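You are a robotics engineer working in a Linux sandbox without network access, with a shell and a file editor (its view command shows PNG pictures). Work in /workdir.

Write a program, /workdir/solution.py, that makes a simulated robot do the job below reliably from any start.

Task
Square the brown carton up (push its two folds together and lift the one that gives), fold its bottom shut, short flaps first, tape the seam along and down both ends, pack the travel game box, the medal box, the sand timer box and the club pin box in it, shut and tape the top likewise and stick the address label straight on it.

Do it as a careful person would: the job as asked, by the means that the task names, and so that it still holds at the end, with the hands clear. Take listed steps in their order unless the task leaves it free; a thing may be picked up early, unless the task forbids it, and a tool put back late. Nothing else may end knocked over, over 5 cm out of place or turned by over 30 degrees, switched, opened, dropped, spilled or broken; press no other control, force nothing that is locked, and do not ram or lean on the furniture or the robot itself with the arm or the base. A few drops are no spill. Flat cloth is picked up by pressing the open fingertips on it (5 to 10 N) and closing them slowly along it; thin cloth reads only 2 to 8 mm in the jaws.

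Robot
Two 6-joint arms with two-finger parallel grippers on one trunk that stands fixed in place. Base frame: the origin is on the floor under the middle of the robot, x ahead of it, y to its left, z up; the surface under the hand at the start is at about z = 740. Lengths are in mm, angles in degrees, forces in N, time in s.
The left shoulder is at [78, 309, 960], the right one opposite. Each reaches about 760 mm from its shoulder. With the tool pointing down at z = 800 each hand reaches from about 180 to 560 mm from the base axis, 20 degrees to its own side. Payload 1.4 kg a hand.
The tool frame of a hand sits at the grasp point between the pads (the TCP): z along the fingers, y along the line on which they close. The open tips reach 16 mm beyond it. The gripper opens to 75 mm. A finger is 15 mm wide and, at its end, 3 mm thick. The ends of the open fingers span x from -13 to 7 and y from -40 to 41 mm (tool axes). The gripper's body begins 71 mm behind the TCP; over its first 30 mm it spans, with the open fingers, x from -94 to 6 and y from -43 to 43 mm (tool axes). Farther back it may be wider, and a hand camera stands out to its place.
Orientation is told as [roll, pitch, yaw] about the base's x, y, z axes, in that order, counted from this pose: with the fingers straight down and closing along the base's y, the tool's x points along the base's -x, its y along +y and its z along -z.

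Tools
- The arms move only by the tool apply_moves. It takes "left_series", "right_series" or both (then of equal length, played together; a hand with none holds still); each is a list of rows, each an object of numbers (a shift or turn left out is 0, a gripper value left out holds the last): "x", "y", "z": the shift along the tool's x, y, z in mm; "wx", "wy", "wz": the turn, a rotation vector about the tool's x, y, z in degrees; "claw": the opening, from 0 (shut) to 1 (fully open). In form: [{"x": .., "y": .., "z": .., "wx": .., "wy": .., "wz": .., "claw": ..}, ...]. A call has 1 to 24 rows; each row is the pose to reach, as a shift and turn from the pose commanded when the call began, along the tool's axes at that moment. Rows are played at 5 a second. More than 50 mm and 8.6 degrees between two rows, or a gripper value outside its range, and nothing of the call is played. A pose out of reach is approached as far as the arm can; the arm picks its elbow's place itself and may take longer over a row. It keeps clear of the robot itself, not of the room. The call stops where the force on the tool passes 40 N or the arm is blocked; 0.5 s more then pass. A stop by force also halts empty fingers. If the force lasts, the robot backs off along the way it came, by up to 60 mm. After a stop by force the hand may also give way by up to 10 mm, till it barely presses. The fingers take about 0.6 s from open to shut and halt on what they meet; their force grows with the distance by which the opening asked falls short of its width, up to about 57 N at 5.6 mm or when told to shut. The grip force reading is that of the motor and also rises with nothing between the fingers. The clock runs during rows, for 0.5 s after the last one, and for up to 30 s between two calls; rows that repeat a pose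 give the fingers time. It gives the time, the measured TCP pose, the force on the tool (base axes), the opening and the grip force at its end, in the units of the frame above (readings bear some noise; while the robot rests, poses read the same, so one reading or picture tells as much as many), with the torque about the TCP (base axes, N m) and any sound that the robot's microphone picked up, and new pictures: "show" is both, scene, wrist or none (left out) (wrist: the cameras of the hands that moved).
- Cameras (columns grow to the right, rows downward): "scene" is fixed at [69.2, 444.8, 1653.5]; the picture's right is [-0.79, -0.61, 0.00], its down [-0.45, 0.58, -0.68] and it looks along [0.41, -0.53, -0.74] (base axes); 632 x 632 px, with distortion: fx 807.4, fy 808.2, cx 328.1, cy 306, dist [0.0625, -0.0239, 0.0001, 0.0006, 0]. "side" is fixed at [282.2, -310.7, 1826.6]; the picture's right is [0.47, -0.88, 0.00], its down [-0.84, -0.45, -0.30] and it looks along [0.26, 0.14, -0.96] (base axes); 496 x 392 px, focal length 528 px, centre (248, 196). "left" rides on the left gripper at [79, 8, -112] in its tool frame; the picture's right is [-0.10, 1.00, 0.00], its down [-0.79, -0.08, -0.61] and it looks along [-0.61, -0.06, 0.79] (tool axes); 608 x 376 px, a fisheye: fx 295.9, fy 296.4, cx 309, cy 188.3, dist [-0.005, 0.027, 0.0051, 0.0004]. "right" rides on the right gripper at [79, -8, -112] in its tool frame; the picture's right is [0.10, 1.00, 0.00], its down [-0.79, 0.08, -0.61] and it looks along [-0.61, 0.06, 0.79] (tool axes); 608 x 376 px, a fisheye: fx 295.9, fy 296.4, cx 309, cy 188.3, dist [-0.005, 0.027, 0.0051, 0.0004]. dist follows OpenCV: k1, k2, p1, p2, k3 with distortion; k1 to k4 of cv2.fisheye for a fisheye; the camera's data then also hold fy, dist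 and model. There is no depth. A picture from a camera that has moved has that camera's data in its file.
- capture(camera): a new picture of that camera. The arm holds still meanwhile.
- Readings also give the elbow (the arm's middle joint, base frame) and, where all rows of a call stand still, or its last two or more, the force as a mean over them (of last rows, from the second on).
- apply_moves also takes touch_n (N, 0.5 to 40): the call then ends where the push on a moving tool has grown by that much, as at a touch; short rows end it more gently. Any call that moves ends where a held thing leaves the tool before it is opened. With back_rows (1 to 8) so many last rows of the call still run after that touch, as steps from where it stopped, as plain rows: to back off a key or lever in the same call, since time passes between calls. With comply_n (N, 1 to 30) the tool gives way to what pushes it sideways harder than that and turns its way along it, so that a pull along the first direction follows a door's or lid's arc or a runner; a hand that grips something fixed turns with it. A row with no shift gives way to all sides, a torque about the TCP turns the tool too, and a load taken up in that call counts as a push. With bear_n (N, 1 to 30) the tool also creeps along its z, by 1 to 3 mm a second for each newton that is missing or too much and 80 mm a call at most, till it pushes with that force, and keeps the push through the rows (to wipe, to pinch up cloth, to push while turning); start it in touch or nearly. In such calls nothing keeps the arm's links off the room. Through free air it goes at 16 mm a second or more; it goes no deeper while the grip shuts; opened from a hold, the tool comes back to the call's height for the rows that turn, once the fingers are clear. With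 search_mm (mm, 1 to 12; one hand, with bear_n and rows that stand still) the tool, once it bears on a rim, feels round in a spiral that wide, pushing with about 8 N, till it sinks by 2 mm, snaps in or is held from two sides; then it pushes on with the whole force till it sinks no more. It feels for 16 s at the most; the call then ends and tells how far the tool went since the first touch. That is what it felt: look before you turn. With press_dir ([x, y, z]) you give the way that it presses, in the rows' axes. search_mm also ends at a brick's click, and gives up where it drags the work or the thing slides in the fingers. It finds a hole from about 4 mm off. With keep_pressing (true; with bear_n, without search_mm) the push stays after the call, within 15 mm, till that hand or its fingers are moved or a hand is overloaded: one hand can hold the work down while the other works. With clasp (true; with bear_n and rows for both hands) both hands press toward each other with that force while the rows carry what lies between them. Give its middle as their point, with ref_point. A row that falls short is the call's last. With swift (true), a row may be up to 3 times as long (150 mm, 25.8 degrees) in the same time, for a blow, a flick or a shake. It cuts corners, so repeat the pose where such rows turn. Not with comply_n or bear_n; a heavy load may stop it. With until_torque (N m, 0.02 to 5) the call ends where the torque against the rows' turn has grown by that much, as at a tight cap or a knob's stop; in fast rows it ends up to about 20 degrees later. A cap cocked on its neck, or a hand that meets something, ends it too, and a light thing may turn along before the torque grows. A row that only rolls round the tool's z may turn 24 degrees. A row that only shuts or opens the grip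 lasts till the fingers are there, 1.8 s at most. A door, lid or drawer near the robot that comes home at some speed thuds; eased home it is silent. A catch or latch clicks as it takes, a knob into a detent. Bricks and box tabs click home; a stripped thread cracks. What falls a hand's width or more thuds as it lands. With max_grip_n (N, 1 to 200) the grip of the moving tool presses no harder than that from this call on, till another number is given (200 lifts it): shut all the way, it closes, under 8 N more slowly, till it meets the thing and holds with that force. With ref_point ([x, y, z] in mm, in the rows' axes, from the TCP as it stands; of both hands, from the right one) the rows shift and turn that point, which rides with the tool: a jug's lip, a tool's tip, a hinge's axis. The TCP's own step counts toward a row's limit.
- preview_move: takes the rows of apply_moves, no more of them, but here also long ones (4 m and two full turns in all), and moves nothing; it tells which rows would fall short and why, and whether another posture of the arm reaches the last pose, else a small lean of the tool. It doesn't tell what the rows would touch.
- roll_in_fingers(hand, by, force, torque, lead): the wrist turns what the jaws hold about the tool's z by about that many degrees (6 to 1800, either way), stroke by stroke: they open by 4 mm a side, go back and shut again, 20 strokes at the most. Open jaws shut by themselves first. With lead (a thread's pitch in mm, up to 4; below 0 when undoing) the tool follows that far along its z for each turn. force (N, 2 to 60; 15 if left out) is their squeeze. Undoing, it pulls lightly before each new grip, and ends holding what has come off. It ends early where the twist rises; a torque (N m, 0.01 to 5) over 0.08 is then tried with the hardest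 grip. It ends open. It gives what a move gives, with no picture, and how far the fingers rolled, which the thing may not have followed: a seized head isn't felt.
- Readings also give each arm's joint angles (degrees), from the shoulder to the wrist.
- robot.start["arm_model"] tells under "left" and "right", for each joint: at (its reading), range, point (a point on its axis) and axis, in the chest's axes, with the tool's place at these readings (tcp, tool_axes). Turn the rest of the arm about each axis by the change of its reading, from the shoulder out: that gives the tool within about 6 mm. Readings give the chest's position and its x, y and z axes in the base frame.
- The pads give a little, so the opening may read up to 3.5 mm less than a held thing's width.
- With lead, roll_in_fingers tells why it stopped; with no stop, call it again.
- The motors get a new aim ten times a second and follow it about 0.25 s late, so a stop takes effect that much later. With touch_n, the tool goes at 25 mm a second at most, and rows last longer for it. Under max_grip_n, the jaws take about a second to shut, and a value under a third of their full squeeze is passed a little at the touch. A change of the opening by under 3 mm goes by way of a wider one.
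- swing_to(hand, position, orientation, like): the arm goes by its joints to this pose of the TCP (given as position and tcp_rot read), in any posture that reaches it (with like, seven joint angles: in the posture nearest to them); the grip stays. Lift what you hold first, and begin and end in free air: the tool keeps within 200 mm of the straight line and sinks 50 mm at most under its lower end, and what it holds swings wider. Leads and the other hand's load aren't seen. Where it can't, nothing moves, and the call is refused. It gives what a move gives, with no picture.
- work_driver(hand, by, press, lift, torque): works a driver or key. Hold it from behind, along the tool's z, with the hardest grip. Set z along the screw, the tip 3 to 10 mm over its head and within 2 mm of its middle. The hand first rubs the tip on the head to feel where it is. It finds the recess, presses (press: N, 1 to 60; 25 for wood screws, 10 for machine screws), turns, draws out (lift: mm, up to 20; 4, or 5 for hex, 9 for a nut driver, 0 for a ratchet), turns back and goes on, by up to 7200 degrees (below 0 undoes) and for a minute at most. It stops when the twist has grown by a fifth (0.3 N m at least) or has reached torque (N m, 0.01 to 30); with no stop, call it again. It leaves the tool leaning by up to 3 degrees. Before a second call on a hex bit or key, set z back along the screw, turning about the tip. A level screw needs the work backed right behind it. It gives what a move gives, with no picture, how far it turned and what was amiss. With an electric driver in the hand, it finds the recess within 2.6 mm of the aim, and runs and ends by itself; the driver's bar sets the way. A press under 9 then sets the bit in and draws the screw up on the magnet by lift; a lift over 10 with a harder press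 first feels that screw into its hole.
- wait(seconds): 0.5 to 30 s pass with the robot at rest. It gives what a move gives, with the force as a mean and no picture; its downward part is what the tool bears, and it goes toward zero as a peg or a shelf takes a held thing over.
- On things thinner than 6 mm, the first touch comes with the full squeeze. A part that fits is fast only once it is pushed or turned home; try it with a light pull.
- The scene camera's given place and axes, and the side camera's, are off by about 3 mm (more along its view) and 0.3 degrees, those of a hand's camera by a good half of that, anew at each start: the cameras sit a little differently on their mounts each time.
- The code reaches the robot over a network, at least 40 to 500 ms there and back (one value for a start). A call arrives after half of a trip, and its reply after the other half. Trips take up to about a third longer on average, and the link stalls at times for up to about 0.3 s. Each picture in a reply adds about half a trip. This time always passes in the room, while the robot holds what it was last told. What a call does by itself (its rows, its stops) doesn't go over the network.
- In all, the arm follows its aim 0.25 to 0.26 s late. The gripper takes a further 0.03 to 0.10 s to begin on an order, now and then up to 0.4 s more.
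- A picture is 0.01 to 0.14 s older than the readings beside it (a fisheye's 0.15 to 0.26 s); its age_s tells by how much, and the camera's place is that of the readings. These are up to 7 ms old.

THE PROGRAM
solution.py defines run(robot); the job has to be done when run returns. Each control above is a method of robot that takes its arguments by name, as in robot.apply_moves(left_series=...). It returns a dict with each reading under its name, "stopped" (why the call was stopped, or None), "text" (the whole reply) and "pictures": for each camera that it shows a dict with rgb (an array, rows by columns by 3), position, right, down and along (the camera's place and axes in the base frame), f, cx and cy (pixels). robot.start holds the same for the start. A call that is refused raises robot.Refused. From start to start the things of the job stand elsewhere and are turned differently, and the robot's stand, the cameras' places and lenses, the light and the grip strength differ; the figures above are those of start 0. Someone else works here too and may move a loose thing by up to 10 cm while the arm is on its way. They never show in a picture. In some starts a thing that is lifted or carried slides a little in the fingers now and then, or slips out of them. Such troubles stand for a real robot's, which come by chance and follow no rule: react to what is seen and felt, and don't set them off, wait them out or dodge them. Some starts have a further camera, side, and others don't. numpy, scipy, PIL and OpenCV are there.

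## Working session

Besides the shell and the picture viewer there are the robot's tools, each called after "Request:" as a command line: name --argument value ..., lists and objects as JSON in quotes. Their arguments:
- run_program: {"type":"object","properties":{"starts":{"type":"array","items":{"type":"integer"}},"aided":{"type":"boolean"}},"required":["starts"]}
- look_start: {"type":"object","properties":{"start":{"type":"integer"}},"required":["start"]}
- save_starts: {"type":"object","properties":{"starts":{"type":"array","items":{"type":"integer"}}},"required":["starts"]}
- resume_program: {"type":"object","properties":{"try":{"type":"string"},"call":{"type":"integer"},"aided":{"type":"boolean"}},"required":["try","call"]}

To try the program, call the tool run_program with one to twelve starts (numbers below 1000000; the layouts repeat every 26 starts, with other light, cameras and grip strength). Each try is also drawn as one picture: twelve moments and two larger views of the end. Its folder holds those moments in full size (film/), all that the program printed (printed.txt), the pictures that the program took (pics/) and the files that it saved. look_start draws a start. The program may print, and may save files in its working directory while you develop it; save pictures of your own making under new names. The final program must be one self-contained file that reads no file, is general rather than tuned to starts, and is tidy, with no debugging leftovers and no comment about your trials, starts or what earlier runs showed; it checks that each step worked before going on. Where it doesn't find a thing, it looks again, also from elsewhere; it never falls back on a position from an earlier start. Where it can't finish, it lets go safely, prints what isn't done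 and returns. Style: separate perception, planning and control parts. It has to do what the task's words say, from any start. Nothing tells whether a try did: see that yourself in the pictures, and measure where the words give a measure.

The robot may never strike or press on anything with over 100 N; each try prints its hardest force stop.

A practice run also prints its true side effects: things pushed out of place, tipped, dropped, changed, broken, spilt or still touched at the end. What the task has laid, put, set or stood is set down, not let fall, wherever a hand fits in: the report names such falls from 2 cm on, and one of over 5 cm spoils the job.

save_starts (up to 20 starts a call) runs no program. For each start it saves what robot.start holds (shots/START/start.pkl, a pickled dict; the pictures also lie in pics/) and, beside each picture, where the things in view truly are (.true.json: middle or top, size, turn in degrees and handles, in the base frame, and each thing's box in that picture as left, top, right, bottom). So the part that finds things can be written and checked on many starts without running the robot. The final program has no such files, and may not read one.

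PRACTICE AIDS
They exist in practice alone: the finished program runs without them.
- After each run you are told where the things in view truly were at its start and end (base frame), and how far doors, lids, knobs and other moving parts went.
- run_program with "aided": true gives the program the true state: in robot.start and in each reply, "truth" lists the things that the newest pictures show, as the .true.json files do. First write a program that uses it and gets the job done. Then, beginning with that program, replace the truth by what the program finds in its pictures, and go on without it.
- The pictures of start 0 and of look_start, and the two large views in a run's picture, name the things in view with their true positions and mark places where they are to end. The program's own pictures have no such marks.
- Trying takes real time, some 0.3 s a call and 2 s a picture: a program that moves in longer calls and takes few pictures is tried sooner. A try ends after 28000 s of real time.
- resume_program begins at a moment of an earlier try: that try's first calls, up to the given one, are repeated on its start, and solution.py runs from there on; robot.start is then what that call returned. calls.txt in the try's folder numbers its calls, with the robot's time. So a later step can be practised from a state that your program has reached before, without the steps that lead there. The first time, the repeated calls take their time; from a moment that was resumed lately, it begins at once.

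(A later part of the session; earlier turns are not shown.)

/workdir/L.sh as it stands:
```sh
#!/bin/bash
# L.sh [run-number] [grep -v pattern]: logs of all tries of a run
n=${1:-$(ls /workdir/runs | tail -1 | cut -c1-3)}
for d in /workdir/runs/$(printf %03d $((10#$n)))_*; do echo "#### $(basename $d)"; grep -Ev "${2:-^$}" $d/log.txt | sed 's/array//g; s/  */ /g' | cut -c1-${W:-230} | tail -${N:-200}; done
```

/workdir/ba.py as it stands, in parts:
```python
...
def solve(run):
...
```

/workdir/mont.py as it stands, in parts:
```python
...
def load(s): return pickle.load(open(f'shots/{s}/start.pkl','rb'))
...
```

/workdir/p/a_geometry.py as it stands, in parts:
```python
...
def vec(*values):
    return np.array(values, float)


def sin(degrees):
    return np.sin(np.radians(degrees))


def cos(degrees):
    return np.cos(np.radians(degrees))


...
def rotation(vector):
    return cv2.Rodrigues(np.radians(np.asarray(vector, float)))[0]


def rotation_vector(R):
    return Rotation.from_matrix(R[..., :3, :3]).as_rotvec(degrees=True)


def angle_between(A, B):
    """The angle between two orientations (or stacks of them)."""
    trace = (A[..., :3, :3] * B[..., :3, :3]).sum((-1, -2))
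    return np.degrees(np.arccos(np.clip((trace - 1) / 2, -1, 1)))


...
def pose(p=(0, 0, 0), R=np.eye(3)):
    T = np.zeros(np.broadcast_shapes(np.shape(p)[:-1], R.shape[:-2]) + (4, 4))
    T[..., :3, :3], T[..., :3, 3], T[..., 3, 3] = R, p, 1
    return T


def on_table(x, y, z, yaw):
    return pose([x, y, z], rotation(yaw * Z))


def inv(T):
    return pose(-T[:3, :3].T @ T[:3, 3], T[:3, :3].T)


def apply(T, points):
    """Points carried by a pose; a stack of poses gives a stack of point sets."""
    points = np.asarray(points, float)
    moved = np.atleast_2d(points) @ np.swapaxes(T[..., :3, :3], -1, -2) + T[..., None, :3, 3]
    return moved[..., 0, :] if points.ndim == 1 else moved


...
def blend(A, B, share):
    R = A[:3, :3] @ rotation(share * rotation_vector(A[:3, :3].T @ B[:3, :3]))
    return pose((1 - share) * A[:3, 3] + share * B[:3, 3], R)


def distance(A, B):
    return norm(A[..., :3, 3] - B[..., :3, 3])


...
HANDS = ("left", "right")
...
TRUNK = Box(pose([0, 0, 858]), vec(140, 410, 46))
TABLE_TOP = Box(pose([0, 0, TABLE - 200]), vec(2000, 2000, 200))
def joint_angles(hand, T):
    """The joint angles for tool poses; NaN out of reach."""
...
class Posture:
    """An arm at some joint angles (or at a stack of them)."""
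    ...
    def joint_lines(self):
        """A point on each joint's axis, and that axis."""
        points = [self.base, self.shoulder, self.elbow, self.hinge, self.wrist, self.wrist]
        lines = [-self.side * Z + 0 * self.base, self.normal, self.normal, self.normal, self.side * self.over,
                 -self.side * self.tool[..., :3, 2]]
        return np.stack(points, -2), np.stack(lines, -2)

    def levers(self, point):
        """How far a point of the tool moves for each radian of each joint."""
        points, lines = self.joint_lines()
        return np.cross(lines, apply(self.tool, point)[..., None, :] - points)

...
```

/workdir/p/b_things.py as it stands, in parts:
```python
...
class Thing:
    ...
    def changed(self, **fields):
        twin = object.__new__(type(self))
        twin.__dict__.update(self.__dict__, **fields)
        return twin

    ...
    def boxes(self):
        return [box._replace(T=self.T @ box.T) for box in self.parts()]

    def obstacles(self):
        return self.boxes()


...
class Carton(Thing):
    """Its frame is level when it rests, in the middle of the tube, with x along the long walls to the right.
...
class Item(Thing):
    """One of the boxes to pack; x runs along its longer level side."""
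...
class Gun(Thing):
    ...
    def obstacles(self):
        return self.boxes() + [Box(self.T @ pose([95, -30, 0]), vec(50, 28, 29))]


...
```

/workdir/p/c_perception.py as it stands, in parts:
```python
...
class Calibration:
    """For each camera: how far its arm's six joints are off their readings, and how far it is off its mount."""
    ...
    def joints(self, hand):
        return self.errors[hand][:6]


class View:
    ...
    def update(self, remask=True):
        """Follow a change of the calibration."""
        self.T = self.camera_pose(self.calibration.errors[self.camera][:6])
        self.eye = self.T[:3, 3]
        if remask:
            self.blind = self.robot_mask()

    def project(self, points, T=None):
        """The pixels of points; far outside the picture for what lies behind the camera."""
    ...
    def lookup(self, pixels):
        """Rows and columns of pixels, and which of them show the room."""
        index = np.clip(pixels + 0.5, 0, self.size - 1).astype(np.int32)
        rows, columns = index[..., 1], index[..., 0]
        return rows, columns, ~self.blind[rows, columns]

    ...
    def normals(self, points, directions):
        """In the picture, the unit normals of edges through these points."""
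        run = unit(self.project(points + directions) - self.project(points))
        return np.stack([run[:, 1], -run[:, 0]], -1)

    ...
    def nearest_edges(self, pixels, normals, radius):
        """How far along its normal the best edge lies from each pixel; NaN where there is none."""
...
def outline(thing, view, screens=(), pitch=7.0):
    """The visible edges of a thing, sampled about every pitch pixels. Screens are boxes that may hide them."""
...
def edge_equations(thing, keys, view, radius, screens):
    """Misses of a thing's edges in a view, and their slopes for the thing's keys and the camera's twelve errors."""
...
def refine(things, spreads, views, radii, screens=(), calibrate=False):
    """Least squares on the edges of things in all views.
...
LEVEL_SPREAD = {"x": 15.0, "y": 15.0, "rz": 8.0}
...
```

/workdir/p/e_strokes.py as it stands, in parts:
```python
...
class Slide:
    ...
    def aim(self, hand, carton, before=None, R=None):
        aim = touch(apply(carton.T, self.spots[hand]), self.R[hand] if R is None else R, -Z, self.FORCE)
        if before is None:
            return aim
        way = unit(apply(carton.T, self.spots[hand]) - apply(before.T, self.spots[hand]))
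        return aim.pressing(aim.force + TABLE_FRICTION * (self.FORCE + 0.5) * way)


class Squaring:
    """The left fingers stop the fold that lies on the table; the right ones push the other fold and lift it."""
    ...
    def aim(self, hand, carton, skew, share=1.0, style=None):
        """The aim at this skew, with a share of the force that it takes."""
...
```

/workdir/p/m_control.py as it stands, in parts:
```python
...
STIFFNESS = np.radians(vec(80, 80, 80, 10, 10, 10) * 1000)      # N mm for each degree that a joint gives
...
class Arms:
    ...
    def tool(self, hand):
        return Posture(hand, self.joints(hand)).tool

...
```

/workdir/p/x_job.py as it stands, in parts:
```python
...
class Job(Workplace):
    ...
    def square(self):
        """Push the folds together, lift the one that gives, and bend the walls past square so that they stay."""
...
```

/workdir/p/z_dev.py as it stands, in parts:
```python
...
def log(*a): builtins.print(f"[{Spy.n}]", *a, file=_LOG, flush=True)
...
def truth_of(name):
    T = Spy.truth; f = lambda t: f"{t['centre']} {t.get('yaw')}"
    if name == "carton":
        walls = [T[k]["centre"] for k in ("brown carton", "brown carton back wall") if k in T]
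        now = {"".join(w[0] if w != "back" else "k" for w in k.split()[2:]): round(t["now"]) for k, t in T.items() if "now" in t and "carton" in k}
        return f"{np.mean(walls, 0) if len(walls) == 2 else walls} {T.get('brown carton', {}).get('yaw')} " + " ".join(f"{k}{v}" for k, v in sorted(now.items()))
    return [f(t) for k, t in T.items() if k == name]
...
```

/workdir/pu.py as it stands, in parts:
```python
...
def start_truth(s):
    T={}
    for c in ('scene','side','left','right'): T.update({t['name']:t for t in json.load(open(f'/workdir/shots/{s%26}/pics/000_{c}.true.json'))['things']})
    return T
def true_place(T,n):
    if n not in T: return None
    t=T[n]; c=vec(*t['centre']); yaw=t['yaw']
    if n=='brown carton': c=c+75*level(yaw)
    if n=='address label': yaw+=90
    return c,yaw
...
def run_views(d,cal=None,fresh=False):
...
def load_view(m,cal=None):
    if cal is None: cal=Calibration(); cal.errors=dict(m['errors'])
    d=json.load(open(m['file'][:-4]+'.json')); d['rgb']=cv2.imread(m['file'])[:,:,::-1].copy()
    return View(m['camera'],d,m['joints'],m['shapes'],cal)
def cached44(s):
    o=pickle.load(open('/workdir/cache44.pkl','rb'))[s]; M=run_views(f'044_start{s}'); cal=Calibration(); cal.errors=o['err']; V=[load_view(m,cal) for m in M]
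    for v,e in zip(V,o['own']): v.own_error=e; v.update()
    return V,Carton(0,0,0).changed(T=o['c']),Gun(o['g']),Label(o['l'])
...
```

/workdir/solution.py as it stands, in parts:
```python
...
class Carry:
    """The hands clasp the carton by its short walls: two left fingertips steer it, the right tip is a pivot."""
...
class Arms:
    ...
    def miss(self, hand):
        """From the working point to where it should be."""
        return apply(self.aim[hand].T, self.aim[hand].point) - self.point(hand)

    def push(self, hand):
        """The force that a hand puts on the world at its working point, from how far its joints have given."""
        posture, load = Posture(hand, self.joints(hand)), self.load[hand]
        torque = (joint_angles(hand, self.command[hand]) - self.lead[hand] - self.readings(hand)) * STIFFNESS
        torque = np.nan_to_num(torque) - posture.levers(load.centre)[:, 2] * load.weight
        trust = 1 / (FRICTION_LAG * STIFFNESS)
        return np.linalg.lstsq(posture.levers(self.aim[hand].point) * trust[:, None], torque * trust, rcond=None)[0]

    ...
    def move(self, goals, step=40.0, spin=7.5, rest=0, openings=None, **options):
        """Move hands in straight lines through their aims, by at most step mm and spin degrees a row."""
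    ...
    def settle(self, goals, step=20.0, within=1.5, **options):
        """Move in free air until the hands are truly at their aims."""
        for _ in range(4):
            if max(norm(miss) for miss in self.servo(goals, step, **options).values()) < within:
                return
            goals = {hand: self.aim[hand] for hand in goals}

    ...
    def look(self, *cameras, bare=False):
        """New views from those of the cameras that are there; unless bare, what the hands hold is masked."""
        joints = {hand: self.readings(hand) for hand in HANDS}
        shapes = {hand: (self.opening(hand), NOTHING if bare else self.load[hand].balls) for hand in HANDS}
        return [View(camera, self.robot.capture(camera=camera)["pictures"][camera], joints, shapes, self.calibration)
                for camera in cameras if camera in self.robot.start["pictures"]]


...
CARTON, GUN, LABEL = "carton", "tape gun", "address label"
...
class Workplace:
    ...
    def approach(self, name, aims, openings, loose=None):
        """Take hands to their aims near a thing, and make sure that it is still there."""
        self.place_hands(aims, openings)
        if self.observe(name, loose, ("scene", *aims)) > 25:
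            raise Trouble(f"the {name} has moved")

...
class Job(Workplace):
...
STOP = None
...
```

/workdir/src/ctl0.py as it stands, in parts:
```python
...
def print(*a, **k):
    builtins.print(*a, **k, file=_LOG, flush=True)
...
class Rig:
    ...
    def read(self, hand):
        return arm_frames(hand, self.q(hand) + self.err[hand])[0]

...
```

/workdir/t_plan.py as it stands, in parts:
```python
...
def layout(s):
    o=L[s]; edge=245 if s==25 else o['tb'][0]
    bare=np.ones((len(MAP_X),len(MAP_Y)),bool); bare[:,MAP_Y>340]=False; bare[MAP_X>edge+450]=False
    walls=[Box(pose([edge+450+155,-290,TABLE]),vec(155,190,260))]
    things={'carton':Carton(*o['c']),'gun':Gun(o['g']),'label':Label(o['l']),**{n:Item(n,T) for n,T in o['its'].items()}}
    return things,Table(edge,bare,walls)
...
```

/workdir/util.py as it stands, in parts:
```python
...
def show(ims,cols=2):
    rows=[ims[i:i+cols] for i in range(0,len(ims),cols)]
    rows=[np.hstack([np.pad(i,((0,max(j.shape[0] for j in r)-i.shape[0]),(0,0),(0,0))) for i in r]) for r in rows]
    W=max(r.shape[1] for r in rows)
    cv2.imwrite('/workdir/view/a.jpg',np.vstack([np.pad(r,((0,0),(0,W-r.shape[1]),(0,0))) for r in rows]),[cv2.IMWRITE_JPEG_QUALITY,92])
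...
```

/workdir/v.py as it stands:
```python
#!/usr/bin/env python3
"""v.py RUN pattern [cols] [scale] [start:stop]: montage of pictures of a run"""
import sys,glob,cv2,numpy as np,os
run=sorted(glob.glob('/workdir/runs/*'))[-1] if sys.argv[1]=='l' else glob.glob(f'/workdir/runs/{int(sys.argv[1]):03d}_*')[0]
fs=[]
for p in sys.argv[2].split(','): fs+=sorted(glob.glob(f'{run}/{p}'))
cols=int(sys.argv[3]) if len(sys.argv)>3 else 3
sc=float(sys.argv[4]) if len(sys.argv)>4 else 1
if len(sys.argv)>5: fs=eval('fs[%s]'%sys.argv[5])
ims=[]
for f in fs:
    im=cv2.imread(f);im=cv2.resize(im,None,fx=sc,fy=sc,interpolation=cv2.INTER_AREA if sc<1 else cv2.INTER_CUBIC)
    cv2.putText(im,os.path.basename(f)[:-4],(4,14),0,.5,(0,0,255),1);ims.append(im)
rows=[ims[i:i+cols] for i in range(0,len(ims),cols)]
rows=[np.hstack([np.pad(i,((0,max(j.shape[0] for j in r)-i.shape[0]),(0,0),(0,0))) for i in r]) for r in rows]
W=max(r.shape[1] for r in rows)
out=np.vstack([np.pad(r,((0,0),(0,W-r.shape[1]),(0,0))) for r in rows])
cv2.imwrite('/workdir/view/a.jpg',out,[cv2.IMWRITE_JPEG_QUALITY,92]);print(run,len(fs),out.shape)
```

View /workdir/view/a.jpg

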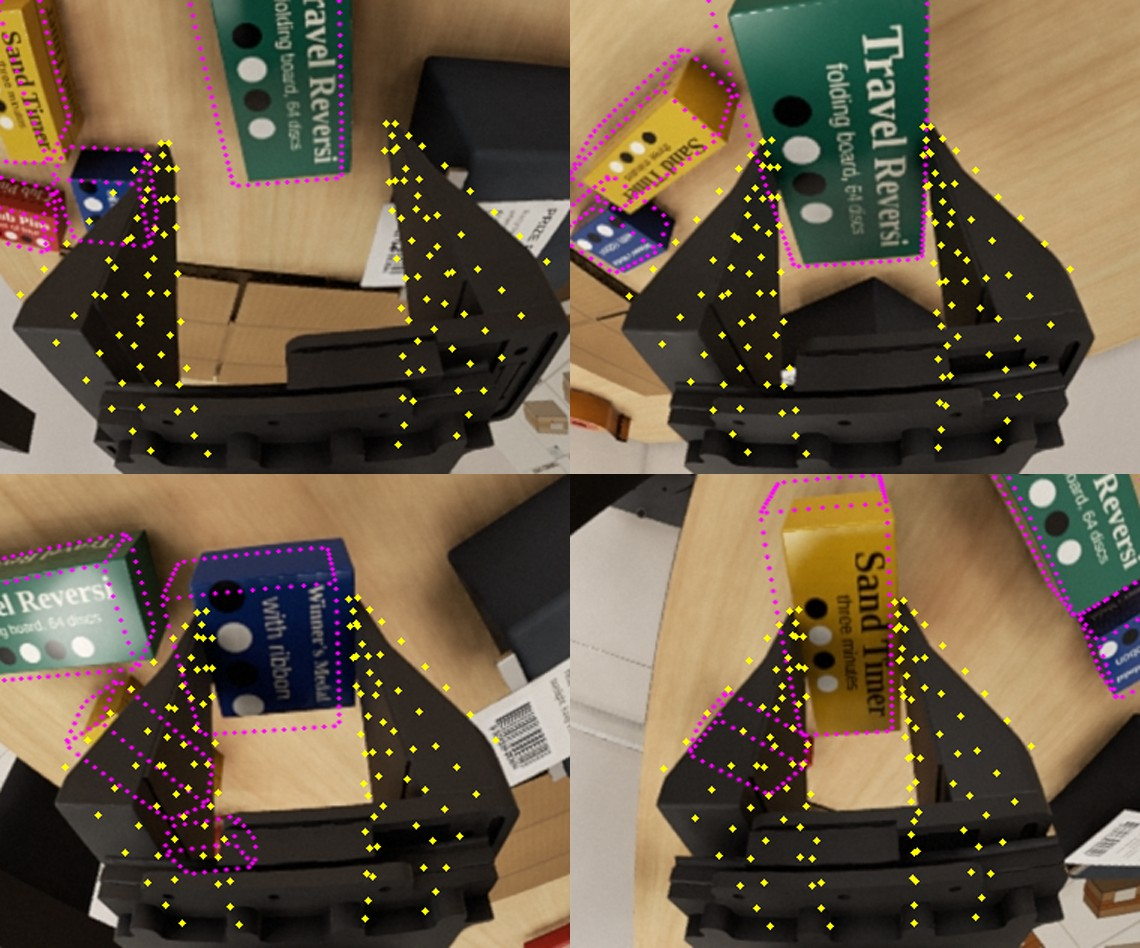

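```bash
cd /workdir; cat > t_cal2.py <<'EOF'
exec(open('pu.py').read())
def true_things(T,flat=True):
    th=[Item(n,on_table(*true_place(T,n)[0],true_place(T,n)[1])) for n in Item.SIZES if n in T and T[n].get('tilt',0)<2]
    p=true_place(T,'brown carton')
    if p and flat and T['brown carton']['centre'][2]<745 and T.get('brown carton left wall',{}).get('now',2)<4: th.append(Carton(p[0][0],p[0][1],p[1]))
    return th
def freefit(v,cur,radii):
    for r in radii:
        E=[edge_equations(t,[],v,r,[b for o in cur if o is not t for b in o.boxes()]) for t in cur]
        m=np.concatenate([e[0] for e in E]); J=np.vstack([e[2] for e in E])[:,6:]; k=np.isfinite(m); m,J=m[k],J[k]; st=np.zeros(6)
        for sc in (r/1.5,r/2.5,1,1):
            w=1/(1+((m-J@st)/max(sc,1))**2)**2; st=np.linalg.solve((J.T*w)@J+np.diag([.1]*3+[3]*3),(J.T*w)@m)
        v.own_error=v.own_error+st; v.update(False)
    return np.mean(np.abs(m-J@st)<1.2),len(m)
def corr(v,cur):
    out=[]
    for t in cur:
        p,d,parts=outline(t,v,[b for o in cur if o is not t for b in o.boxes()]); k=v.lookup(v.project(p))[2]; p,d,parts=p[k],d[k],parts[k]
        if len(p)<5: continue
        u,n=v.project(p),v.normals(p,d); m=v.nearest_edges(u,n,3); k=np.abs(m)<2.2
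        out.append(dict(name=getattr(t,'name','carton'),T=t.T,local=apply(inv(t.T),p[k]),u=u[k]+n[k]*m[k,None],n=n[k]))
    return out
D=[]
for run,s in [('044',s) for s in (36,47,48,51)]+[('045',s) for s in (26,27,30,33)]:
    M=run_views(f'{run}_start{s}'); cal=Calibration()
    cal.errors=pickle.load(open('cache44.pkl','rb'))[s]['err'] if run=='044' else dict(M[-1]['errors'])
    V=[load_view(m,cal) for m in M[:12]]; things=true_things(start_truth(s))
    c,=refine([things[-1]],[LEVEL_SPREAD],V,(12,9,7,5,4))
    est=[t.changed(T=c.T@inv(things[-1].T)@t.T) for t in things]
    for sh in (0,.35,.7,1,1): cur=refine([a.changed(T=blend(a.T,b.T,sh)) for a,b in zip(est,things)],[{'x':.4,'y':.4,'rz':.3}]*5,V,(5,4,3),calibrate=True)
    o=[]
    for i,m in enumerate(M):
        if m['camera'] not in HANDS: continue
        v=V[i] if i<12 else load_view(m,cal); th=cur if i<12 else true_things(m['truth'])
        if not th or (i>=12 and s==27 and m['n']>45): continue
        q,n=freefit(v,th,(4,3,3) if i<12 else (10,8,6,4,3,3))
        o.append(f"{m['n']}{v.camera[0]}:{q:.2f}/{n}")
        if q>.7 and n>80: D.append(dict(s=s,n=m['n'],h=v.camera,q=v.joints[v.camera],mount=v.mount,focal=v.focal,centre=v.centre,dist=v.dist,corr=corr(v,th),T=v.T,init=cal.errors[v.camera]))
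    print(s,*o)
pickle.dump(D,open('cal_corr.pkl','wb'))
EOF
OMP_NUM_THREADS=1 timeout 550 python3 t_cal2.py
```

```text
36 5l:0.87/195 6r:0.89/268 8l:0.95/115 10l:0.95/198 12l:0.89/151 14l:0.93/218 17r:0.91/182 19r:0.85/163 21r:0.92/150 23r:0.91/244
47 5l:0.85/194 6r:0.87/216 8l:0.73/141 10l:0.75/223 12l:0.93/205 14l:0.91/260 17r:0.98/175 19r:0.94/221 21r:0.92/99 23r:0.79/276
48 5l:0.89/253 6r:0.87/249 8l:0.88/145 10l:0.81/190 12l:0.90/233 14l:0.87/241 17r:0.95/205 19r:0.93/179 21r:0.95/94 23r:0.87/284
51 5l:0.84/184 6r:0.89/247 8l:0.86/158 10l:0.86/178 12l:0.89/204 14l:0.88/283 17r:0.96/197 19r:0.81/149 21r:0.90/105 23r:0.88/233
26 5l:0.80/169 6r:0.88/241 8l:0.75/150 10l:0.80/161 12l:0.86/187 14l:0.88/228 17r:0.96/200 19r:0.83/165 21r:0.80/170 23r:0.85/197 29l:0.85/105 30r:0.94/203 35l:0.83/103 36r:0.94/203 40l:0.81/171 41r:0.95/101
27 5l:0.89/245 6r:0.97/174 8l:0.89/132 10l:0.75/170 12l:0.76/211 14l:0.92/211 17r:0.92/185 19r:0.96/203 21r:0.76/82 23r:0.91/258 29l:0.80/245 30r:0.98/88
30 5l:0.90/211 6r:0.96/235 8l:0.84/191 10l:0.82/287 12l:0.88/296 14l:0.91/240 17r:0.95/210 19r:0.83/212 21r:0.82/116 23r:0.83/272 28l:0.83/272 34l:0.90/319 42l:0.93/281 45l:0.80/249 51l:0.83/204 59l:0.84/197 62l:0.80/233 70l:0.90/176 77l:0.87/206 80l:0.83/341 89l:0.78/246 99l:0.88/269 103l:0.87/260 104r:0.94/126 112l:0.84/189 113r:0.93/147
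33 5l:0.91/238 6r:0.96/205 8l:0.90/141 10l:0.79/207 12l:0.84/209 14l:0.91/232 17r:0.91/193 19r:0.97/171 21r:0.86/77 23r:0.92/242 28l:0.86/174 34l:0.82/160 44l:0.90/141 47l:0.76/103
```

```bash
cd /workdir; cat > t_cal3.py <<'EOF'
exec(open('pu.py').read())
from scipy.optimize import least_squares
np.set_printoptions(precision=2)
D=pickle.load(open('cal_corr.pkl','rb'))
def grav(h,q):
    P=Posture(h,q); pts,ln=P.joint_lines()
    masses=[((P.shoulder+P.elbow)/2,1.0,2),((P.elbow+P.hinge)/2,1.0,3),((P.hinge+P.wrist)/2,.4,4),(apply(P.tool,[-44,0,-130]),.4,5),(apply(P.tool,[-35,0,-70]),.6,6)]
    return np.array([sum(-m*9.8*np.cross(ln[j],c-pts[j])[2] for c,m,k in masses if k>j) for j in range(6)])/1000
for d in D:
    d['g']=grav(d['h'],d['q']); v=object.__new__(View); v.focal,v.centre,v.dist,v.fisheye=d['focal'],d['centre'],d['dist'],True; d['v']=v
    d['P']=np.vstack([apply(c['T'],c['local']) for c in d['corr']]); d['u']=np.vstack([c['u'] for c in d['corr']]); d['N']=np.vstack([c['n'] for c in d['corr']])
    d['A']=np.vstack([np.stack([np.outer(c['local'][:,0]/185*(c['name']=='carton'),c['T'][:3,0]),np.outer(c['local'][:,1]/125*(c['name']=='carton'),c['T'][:3,1]),np.outer(0*c['local'][:,1]+(c['name']=='carton'),Z)],-1) for c in d['corr']])
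keys=sorted({(d['s'],d['h']) for d in D})
SH=dict(f=1,carton=3,sag=6,gain=6,pp=2,mount=3,play=6)
def res(d,e,sh):
    dq=e[:6]+sh['sag']*d['g']+sh['gain']*(d['q']-vec(0,0,100,40,90,0))/100+sh['play']*np.tanh(d['g']/.05)
    T=Posture(d['h'],d['q']+dq).tool@d['mount']@pose(e[6:9]+sh['mount'],rotation(e[9:12]))
    u=d['v'].project(d['P']+d['A']@sh['carton'],T); u=(u-d['centre'])*(1+sh['f']/100+e[12]/100)+d['centre']+sh['pp']
    return ((u-d['u'])*d['N']).sum(1),T
def fit(use,fs=1e-3,ms=1.5):
    prior=np.r_[Calibration.HAND_SPREAD,fs]; prior[6:9]=ms; ns=sum(SH[k] for k in use); x=np.zeros(ns+13*len(keys))
    def shared(x):
        sh={k:np.zeros(n) for k,n in SH.items()}; i=0
        for k in use: sh[k]=x[i:i+SH[k]]; i+=SH[k]
        return sh
    for i,k in enumerate(keys): x[ns+13*i:ns+13*i+12]=next(d for d in D if (d['s'],d['h'])==k)['init']
    W0=np.r_[np.full(ns,.1),np.tile(prior**-2,len(keys))]
    for it in range(5):
        H=np.diag(W0); b=-W0*x; R=[]; dz=[]
        for d in D:
            i=ns+13*keys.index((d['s'],d['h'])); idx=np.r_[0:ns,i:i+13]; r,T=res(d,x[i:i+13],shared(x)); J=[]
            for j in idx: y=x.copy(); y[j]+=.01; J.append((res(d,y[i:i+13],shared(y))[0]-r)/.01)
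            J=np.array(J); w=.15/(1+(r/2)**2); H[np.ix_(idx,idx)]+=(J*w)@J.T; b[idx]-=(J*w)@r; R.append(r); dz.append(T[:3,3]-d['T'][:3,3])
        x=x+np.linalg.solve(H,b)
    E=x[ns:].reshape(-1,13)
    print(use,fs,ms,'rms %.3f'%np.sqrt(np.mean(np.minimum(np.concatenate(R)**2,25))),{k:shared(x)[k] for k in use},'\n    mean',E.mean(0),'\n    sd',E.std(0),'campos rms',np.sqrt(np.mean(np.square(dz),0)),flush=True)
for a in eval(sys.argv[1]): fit(*a)
EOF
export OMP_NUM_THREADS=1; (timeout 550 python3 t_cal3.py "[([],),(['f'],),(['carton'],),(['mount'],),(['f','carton','pp'],1.5,3)]" > o0.txt & timeout 550 python3 t_cal3.py "[(['sag'],),(['gain'],),(['play'],),(['f','carton','sag','gain','pp','mount','play'],)]" > o1.txt; wait); cat o0.txt o1.txt
```

```text
[] 0.001 1.5 rms 1.407 {} 
    mean [-0.01  0.52 -0.29 -0.56 -0.09 -0.1   0.34  0.01 -2.84 -0.27  0.05  0.03 -0.  ] 
    sd [0.64 0.68 0.71 1.54 1.39 1.95 1.39 1.37 3.15 0.23 0.18 0.14 0.  ] campos rms [3.86 2.95 2.46]
['f'] 0.001 1.5 rms 1.408 {'f': array([-0.29])} 
    mean [-0.01  0.52 -0.26 -0.59 -0.09 -0.09  0.31 -0.01 -1.92 -0.28  0.05  0.03 -0.  ] 
    sd [0.64 0.68 0.72 1.55 1.39 1.95 1.41 1.38 3.23 0.23 0.18 0.13 0.  ] campos rms [4.18 2.92 2.46]
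['carton'] 0.001 1.5 rms 1.380 {'carton': array([0.43, 0.91, 0.79])} 
    mean [-0.02  0.37 -0.24 -0.51 -0.1  -0.13  0.4   0.06 -3.07 -0.28  0.04  0.02 -0.  ] 
    sd [0.64 0.71 0.69 1.54 1.4  1.95 1.47 1.26 3.13 0.24 0.18 0.14 0.  ] campos rms [3.64 2.97 2.67]
['mount'] 0.001 1.5 rms 1.405 {'mount': array([ 0.45, -0.03, -3.29])} 
    mean [-0.01  0.56 -0.29 -0.6  -0.09 -0.11  0.01 -0.   -0.05 -0.28  0.04  0.03  0.  ] 
    sd [0.64 0.68 0.72 1.54 1.39 1.94 1.39 1.36 3.14 0.23 0.18 0.14 0.  ] campos rms [3.78 2.99 2.48]
['f', 'carton', 'pp'] 1.5 3 rms 1.354 {'f': array([-0.18]), 'carton': array([0.39, 0.94, 0.72]), 'pp': array([-0.37, -2.29])} 
    mean [-0.    0.38 -0.23 -0.53 -0.08 -0.15  0.13 -1.27 -2.85 -0.02  0.02  0.01 -0.  ] 
    sd [0.64 0.79 0.79 1.64 1.42 1.96 1.7  1.53 3.15 0.23 0.17 0.14 0.73] campos rms [4.24 3.15 3.31]
['sag'] 0.001 1.5 rms 1.207 {'sag': array([0.  , 0.1 , 0.09, 0.01, 0.06, 1.68])} 
    mean [-0.07 -1.    0.15 -0.74 -0.17 -0.2  -0.07  0.5  -0.62 -0.11  0.09  0.07 -0.  ] 
    sd [0.64 0.58 0.63 1.54 1.37 1.94 1.13 1.13 3.03 0.2  0.19 0.14 0.  ] campos rms [3.21 2.58 3.11]
['gain'] 0.001 1.5 rms 1.196 {'gain': array([ 0.21,  0.68, -0.34, -0.25,  0.02, -0.02])} 
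    mean [-0.12 -0.55  0.73 -0.75 -0.17 -0.21  0.08  0.53 -0.47 -0.1   0.11  0.09 -0.  ] 
    sd [0.64 0.55 0.59 1.52 1.38 1.95 1.14 1.19 3.01 0.19 0.19 0.14 0.  ] campos rms [3.34 2.6  3.13]
['play'] 0.001 1.5 rms 1.357 {'play': array([ 0.  ,  1.46, -0.12, -0.18, -0.04, -0.1 ])} 
    mean [ 0.05 -0.97 -0.   -0.59 -0.05 -0.09  0.32  0.43 -3.07 -0.24  0.07  0.04 -0.  ] 
    sd [0.64 0.61 0.59 1.51 1.4  1.95 1.29 1.43 3.14 0.2  0.17 0.13 0.  ] campos rms [3.56 2.81 2.33]
['f', 'carton', 'sag', 'gain', 'pp', 'mount', 'play'] 0.001 1.5 rms 1.151 {'f': array([-0.17]), 'carton': array([0.39, 0.93, 0.86]), 'sag': array([ 0.  , -0.02,  0.12, -0.14,  1.1 , -2.53]), 'gain': array([ 0.06,  0.87, -0.25, -0.23,  1.49,  0.17]), 'pp': array([-0.97, -0.54]), 'mount': array([-0.6 ,  0.34, -0.96]), 'play': array([ 0.  ,  0.58,  0.19, -0.04,  0.07,  0.39])} 
    mean [-0.09 -1.06  0.   -0.82 -0.17 -0.21 -0.01  0.   -0.01 -0.07  0.01  0.01 -0.  ] 
    sd [0.63 0.54 0.59 1.55 1.37 1.96 1.14 1.11 2.98 0.19 0.19 0.13 0.  ] campos rms [3.09 2.55 3.33]
```

```bash
cd /workdir; python3 - <<'EOF'
s=open('t_cal3.py').read()
s=s.replace("dq=e[:6]+sh['sag']*d['g']","dq=e[:6]+(sh['s23']+e[12])*d['g']*MASK+sh['sag']*d['g']").replace("+e[12]/100","").replace("SH=dict(","MASK=vec(*eval(sys.argv[2]))\nSH=dict(s23=1,").replace("prior[6:9]=ms","prior[8]=ms")
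s=s.replace("for a in eval","    return E\nfor a in eval").replace("fit(*a)","E=fit(*a)\nprint(E[:,12]*100, np.mean([d['g'] for d in D],0))")
open('t_cal4.py','w').write(s)
EOF
export OMP_NUM_THREADS=1; (timeout 550 python3 t_cal4.py "[(['s23','carton'],1e-4,3),(['s23','carton'],.05,3)]" "(0,1,1,0,0,0)" > o0.txt & timeout 550 python3 t_cal4.py "[(['s23','carton'],1e-4,3),(['s23','carton','play'],.05,3)]" "(1,1,1,1,1,1)" > o1.txt; wait); cat o0.txt o1.txt
```

```text
['s23', 'carton'] 0.0001 3 rms 1.177 {'s23': array([0.09]), 'carton': array([0.32, 0.86, 0.84])} 
    mean [-0.08 -1.11  0.23 -0.77 -0.18 -0.23 -0.04  0.76 -1.02 -0.1   0.08  0.06  0.  ] 
    sd [0.63 0.56 0.63 1.59 1.38 1.95 1.11 1.1  3.54 0.2  0.19 0.13 0.  ] campos rms [3.12 2.66 3.23]
['s23', 'carton'] 0.05 3 rms 1.050 {'s23': array([0.07]), 'carton': array([0.28, 0.8 , 0.97])} 
    mean [-0.06 -0.77  0.12 -0.7  -0.14 -0.21  0.26  0.63 -1.38 -0.13  0.07  0.05  0.  ] 
    sd [0.64 0.82 0.63 1.66 1.39 1.93 1.33 1.57 2.83 0.15 0.16 0.1  0.06] campos rms [2.95 2.59 3.07]
[  1.19 -12.33   2.56   4.86   6.88   3.12   3.43  -4.62   0.06   0.57  -4.05  13.3    0.37  -7.46   1.7   -9.59] [ 0.    5.09  4.92  0.41  0.08 -0.01]
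['s23', 'carton'] 0.0001 3 rms 1.181 {'s23': array([0.1]), 'carton': array([0.33, 0.83, 0.78])} 
    mean [-0.09 -1.17  0.15 -0.71 -0.18 -0.24 -0.04  0.57 -0.69 -0.1   0.08  0.07  0.  ] 
    sd [0.63 0.56 0.63 1.6  1.38 1.95 1.14 1.09 3.56 0.21 0.18 0.13 0.  ] campos rms [3.11 2.67 3.26]
['s23', 'carton', 'play'] 0.05 3 rms 1.043 {'s23': array([0.07]), 'carton': array([0.28, 0.77, 0.85]), 'play': array([ 0.  ,  0.63,  0.08, -0.05,  0.01,  0.07])} 
    mean [-0.04 -1.43  0.   -0.62 -0.12 -0.18  0.24  0.4  -1.23 -0.14  0.07  0.05  0.  ] 
    sd [0.64 0.86 0.61 1.62 1.39 1.93 1.31 1.46 2.7  0.14 0.15 0.1  0.07] campos rms [2.85 2.55 3.08]
[  1.01 -12.44   2.27   5.     7.08   4.4    3.04  -7.2   -0.12   1.13  -4.11  14.46   0.85  -7.4    1.72  -9.7 ] [ 0.    5.09  4.92  0.41  0.08 -0.01]
```

```bash
cd /workdir; cat > t_cal5.py <<'EOF'
exec(open('t_cal3.py').read().split("keys=sorted")[0])
keys=sorted({(d['s'],d['h']) for d in D})
Q0=vec(0,0,100,40,90,0); G0=vec(0,5,4.9,0,0,0)
for d in D:
    d['P']=d['P']+d['A']@vec(.3,.8,.85); v=d['v']; pr=lambda T,P=d['P']:(v.project(P,T)*d['N']).sum(1); T0=d['T']; u0=pr(T0)
    # linearise about the free fit: pixels as a function of the camera's own 6 errors
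    d['J']=np.column_stack([(pr(T0@pose(.01*e[:3],rotation(.01*e[3:])))-u0)/.01 for e in np.eye(6)]); d['r0']=u0-(d['u']*d['N']).sum(1)
    q=d['q']+d['init'][:6]; M=d['mount']
    def cam(dq,m): 
        E=inv(T0)@Posture(d['h'],q+dq).tool@M@pose(m[:3],rotation(m[3:])); return np.r_[E[:3,3],rotation_vector(E)]
    z=np.zeros(6); c0=cam(z,z); d['Jq']=np.column_stack([(cam(.01*e,z)-c0)/.01 for e in np.eye(6)]); d['Jm']=np.column_stack([(cam(z,.01*e)-c0)/.01 for e in np.eye(6)]); d['c0']=c0-d['Jq']@d['init'][:6]
    c=np.concatenate([np.full(len(k['local']),k['name']=='carton') for k in d['corr']]); C=[k['T'] for k in d['corr'] if k['name']=='carton']; cc=C[0][:3,3] if C else 0*X
    d['Jc']=np.column_stack([(pr(T0,d['P']+.01*c[:,None]*w)-u0)/.01 for w in (X,Y,np.radians(np.cross(Z,d['P']-cc)))])
F=dict(gain=lambda d:(d['q']-Q0)/100,sag=lambda d:d['g']-G0,sin=lambda d:sin(d['q']),cos=lambda d:cos(d['q']),sin2=lambda d:sin(2*d['q']),cos2=lambda d:cos(2*d['q']),play=lambda d:np.tanh(d['g']/.03))
def fit(model,show=False):
    n=12+6*len(model); prior=np.r_[1.,1,1,2,2,3,1.5,1.5,3,.17,.17,.17,np.concatenate([np.broadcast_to(s,6) for s in model.values()] or [[]]),.3,.3,.3]+1e-6
    ev=0; R=[]; Xs=[]
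    for k in keys:
        ds=[d for d in D if (d['s'],d['h'])==k]
        A=np.vstack([np.column_stack([d['J']@d['Jq'],d['J']@d['Jm']]+[d['J']@d['Jq']*F[f](d) for f in model]+[d['Jc']]) for d in ds]); r=np.concatenate([d['r0']+d['J']@d['c0'] for d in ds])
        w=np.full(len(r),.15); H=(A.T*w)@A+np.diag(prior**-2); x=-np.linalg.solve(H,(A.T*w)@r); e=r+A@x
        ev+=-.5*(w@e**2+(x**2/prior**2).sum()+np.linalg.slogdet(H)[1]+2*np.log(prior).sum()); R.append(e); Xs.append(x)
    print(model,'evidence %.0f rms %.3f'%(ev,np.sqrt(np.mean(np.concatenate(R)**2))))
    if show: Xs=np.array(Xs); print('   mean',Xs.mean(0)[:n]); print('   sd  ',Xs.std(0)[:n])
print('floor',np.sqrt(np.mean(np.concatenate([d['r0']-d['J']@np.linalg.lstsq(d['J'],d['r0'],rcond=None)[0] for d in D])**2)))
fit({})
for s in (.5,1,2): fit(dict(gain=s),s==1)
for s in (.1,.2): fit(dict(sag=s),s==.1)
fit(dict(sag=(0,.1,.1,.5,.5,.5)),1)
fit(dict(sin=.6,cos=.6)); fit(dict(sin2=.4,cos2=.4)); fit(dict(play=.3),1)
fit(dict(gain=.7,sag=.1),1); fit(dict(gain=.7,sag=.1,play=.2)); fit(dict(sin=.5,cos=.5,sag=.1))
EOF
OMP_NUM_THREADS=1 timeout 550 python3 t_cal5.py
```

```text
floor 0.6620397319679691
{} evidence -3388 rms 1.321
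{'gain': 0.5} evidence -2141 rms 0.946
{'gain': 1} evidence -2157 rms 0.943
   mean [-0.03 -0.34  0.25 -0.48 -0.06 -0.15  0.36  0.4  -1.36 -0.15  0.08  0.05  0.15  0.68 -0.06  0.    0.01 -0.08]
   sd   [0.65 0.69 0.97 1.61 1.41 1.91 1.31 1.58 2.72 0.13 0.15 0.12 0.51 0.65 0.33 0.79 0.37 0.4 ]
{'gain': 2} evidence -2204 rms 0.942
{'sag': 0.1} evidence -2247 rms 0.998
   mean [-0.01 -0.36  0.4  -0.72 -0.1  -0.19  0.19  0.49 -1.73 -0.16  0.07  0.05  0.    0.06  0.05  0.06 -0.02  0.  ]
   sd   [0.64 0.67 0.87 1.69 1.39 1.92 1.5  1.63 2.74 0.15 0.17 0.13 0.   0.07 0.13 0.13 0.09 0.  ]
{'sag': 0.2} evidence -2214 rms 0.983
{'sag': (0, 0.1, 0.1, 0.5, 0.5, 0.5)} evidence -2195 rms 0.978
   mean [ 0.02 -0.37  0.32 -0.68 -0.08 -0.17  0.24  0.36 -1.47 -0.15  0.08  0.05  0.    0.06  0.02  0.17  0.03  0.04]
   sd   [0.63 0.71 0.94 1.87 1.39 1.93 1.48 1.93 2.99 0.14 0.17 0.13 0.   0.07 0.08 0.56 0.33 0.07]
{'sin': 0.6, 'cos': 0.6} evidence -2041 rms 0.879
{'sin2': 0.4, 'cos2': 0.4} evidence -2059 rms 0.877
{'play': 0.3} evidence -3146 rms 1.239
   mean [ 0.03  0.25 -0.11 -0.8  -0.06 -0.13  0.44  0.37 -4.12 -0.28  0.05  0.03  0.    0.24 -0.01 -0.   -0.09  0.02]
   sd   [0.62 0.52 0.53 1.84 1.4  1.95 1.18 1.79 3.97 0.3  0.19 0.16 0.   0.37 0.05 0.37 0.15 0.19]
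{'gain': 0.7, 'sag': 0.1} evidence -2106 rms 0.923
   mean [-0.02 -0.38  0.27 -0.52 -0.06 -0.16  0.26  0.44 -1.46 -0.15  0.07  0.05  0.09  0.22  0.04  0.01 -0.01 -0.05  0.    0.05  0.05  0.02  0.    0.  ]
   sd   [0.65 0.72 0.95 1.64 1.41 1.91 1.34 1.59 2.66 0.13 0.16 0.12 0.44 0.42 0.37 0.57 0.33 0.32 0.   0.07 0.09 0.07 0.02 0.  ]
{'gain': 0.7, 'sag': 0.1, 'play': 0.2} evidence -2065 rms 0.894
{'sin': 0.5, 'cos': 0.5, 'sag': 0.1} evidence -2019 rms 0.871
```

```bash
cd /workdir; cat > t_b.py <<'EOF'
exec(open('t_plan.py').read().split("if __name__=='__main__':\n    for s")[0])
for s,p in ((0,(532.6,-302.8,-91.7)),(1,(361,-270,-88))):
    th,tb=layout(s); c=Carton(*p); bx=[TRUNK,TABLE_TOP]+[b for n,t in th.items() if n!='carton' for b in t.obstacles()]
    pl=Squaring(c,bx); print(pl.style)
    for h in HANDS:
      for sk in (5,8):
        a=pl.aim(h,c,sk); q=joint_angles(h,a.T); P=Posture(h,q); tq=P.levers(a.point)@a.force; C=Posture(h,q+tq/STIFFNESS).tool
        print(s,h,sk,q,'defl',tq/STIFFNESS,'Nm',tq/1000,'mm %.0f deg %.0f'%(distance(C,a.T),angle_between(C,a.T)))
EOF
OMP_NUM_THREADS=1 timeout 100 python3 t_b.py; sed -n 46,52p runs/045_start26/calls.txt | cut -c1-200; grep -h -i "blocked" runs/*/log.txt | cut -c1-150 | sort | uniq -c | head
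```

```text
{'right': (np.float64(20.0), np.float64(-1.0)), 'left': (np.float64(20.0), np.float64(-1.0))}
0 left 5 [33.6 78.8 35.8 31.4 71.9 31.5] defl [  6.   -0.1  -1.   -9.8 -10.4   3.5] Nm [ 8.3 -0.2 -1.4 -1.7 -1.8  0.6] mm 104 deg 17
0 left 8 [33.6 78.8 35.8 31.4 71.9 31.5] defl [  7.7  -0.5  -1.5 -13.2 -13.8   4.7] Nm [10.8 -0.7 -2.1 -2.3 -2.4  0.8] mm 138 deg 23
0 right 5 [-25.2  56.5  70.   37.   77.5 -22.6] defl [  5.7   1.2   1.8   9.8 -15.7   4.1] Nm [ 8.   1.7  2.5  1.7 -2.7  0.7] mm 113 deg 22
0 right 8 [-25.1  55.6  69.7  38.1  77.6 -22.5] defl [  7.4   1.6   2.4  12.7 -20.3   5.3] Nm [10.4  2.3  3.3  2.2 -3.5  0.9] mm 144 deg 28
{'right': (np.float64(5.0), np.float64(-1.0)), 'left': (np.float64(5.0), np.float64(-1.0))}
1 left 5 [ 41.   47.  100.9   5.2  69.6  46.5] defl [  3.4  -0.9  -2.8 -13.6  -7.2   3.3] Nm [ 4.8 -1.2 -3.9 -2.4 -1.3  0.6] mm 91 deg 18
1 left 8 [ 41.   47.  100.9   5.2  69.6  46.5] defl [  4.4  -1.4  -3.7 -18.   -9.8   4.4] Nm [ 6.2 -1.9 -5.2 -3.1 -1.7  0.8] mm 122 deg 25
1 right 5 [-27.8  37.6 105.2  35.4  83.2 -30. ] defl [  3.7   1.4   2.6  12.1 -14.9   4.1] Nm [ 5.1  1.9  3.6  2.1 -2.6  0.7] mm 99 deg 22
1 right 8 [-27.7  36.4 105.   36.7  83.2 -29.8] defl [  4.7   1.8   3.3  15.5 -19.2   5.3] Nm [ 6.6  2.5  4.6  2.7 -3.4  0.9] mm 125 deg 29
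46 97.8 s apply_moves
47 99.5 s apply_moves
48 100.7 s apply_moves
49 102.5 s apply_moves
      1 <run_path>.Stopped: stopped in row 2 (left hand): the arm was blocked (hand on something outside); the commanded pose is now the measured one
      1 [49] TEXT ['stopped in row 2 (left hand): the arm was blocked (hand on something outside); the commanded pose is now the measured one']
```

```bash
cd /workdir; ./v.py 45 'x' 2>/dev/null; python3 - <<'EOF'
import cv2,glob,numpy as np
fs=sorted(glob.glob('/workdir/runs/045_start27/film/*'));print([f.split('/')[-1] for f in fs])
fs=sorted(glob.glob('/workdir/runs/045_start27/pics/*'))[-18:]; fs=[f for f in fs if f.endswith('png')][-6:]
from util import show
show([cv2.resize(cv2.imread(f),None,fx=.7,fy=.7,interpolation=cv2.INTER_AREA) for f in fs],3)
EOF
```

```text
['00_0s.png', '01_10s.png', '02_25s.png', '03_39s.png', '04_60s.png', '05_69s.png', '06_82s.png', '07_113s.png', '08_125s.png', '09_138s.png', '10_157s.png', '11_158s.png']
```

View /workdir/view/a.jpg

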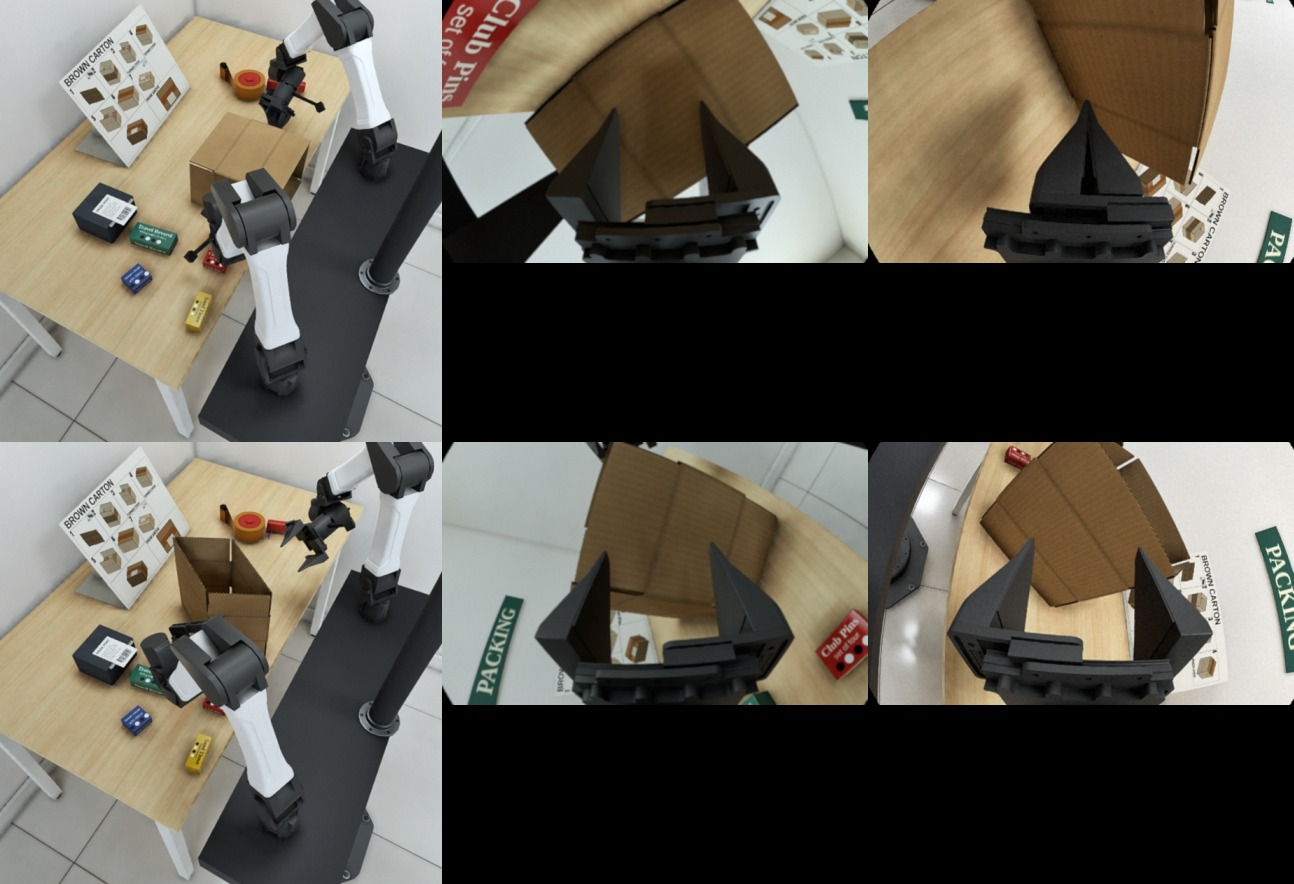

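```bash
cd /workdir
cat > exp/patch.py <<'EOF'
def _carry(self, roll):
    arms, plan = self.arms, Carry(self.carton, self.place, roll, self.boxes(CARTON))
    self.approach(CARTON, {hand: plan.aim(hand, self.carton, back=30) for hand in HANDS}, {"left": plan.OPENING, "right": 0})
    start, path = self.carton, plan.path(self.carton)
    log(plan.R)
    arms.settle({hand: plan.aim(hand, start, back=12) for hand in HANDS})
    arms.move({hand: [plan.aim(hand, start, back=2), plan.aim(hand, start, 1)] for hand in HANDS}, step=5, rest=1)
    for k in range(1, len(path), 2):
        arms.move({hand: [plan.aim(hand, place, 1) for place in path[k:k+2]] for hand in HANDS}, step=15, rest=1)
        arms.look("scene", "right"); log(k, path[min(k+1,len(path)-1)].centre, *[(arms.miss(h), arms.push(h)) for h in HANDS]); log("    ", truth_of("carton"))
Job.carry = _carry
EOF
cat > b.sh <<'EOF'
#!/bin/bash
# b.sh [resume-run call] ; env STOP, V, P (patch file)
cd /workdir
{ cat p/[a-y]_*.py | sed 's/^\( *\)#D /\1/'; echo "RESUME = $( [ -n "$1" ] && echo "('$1', $2)" || echo None )"; echo "STOP = ${STOP:-None}"; echo "VERBOSE = ${V:-1}"; cat p/z_dev.py; [ -n "$P" ] && cat $P; } > solution.py
python3 -c "import ast;ast.parse(open('/workdir/solution.py').read())" && echo built
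EOF
P=exp/patch.py ./b.sh 045_start27 52
```

```text
built
```

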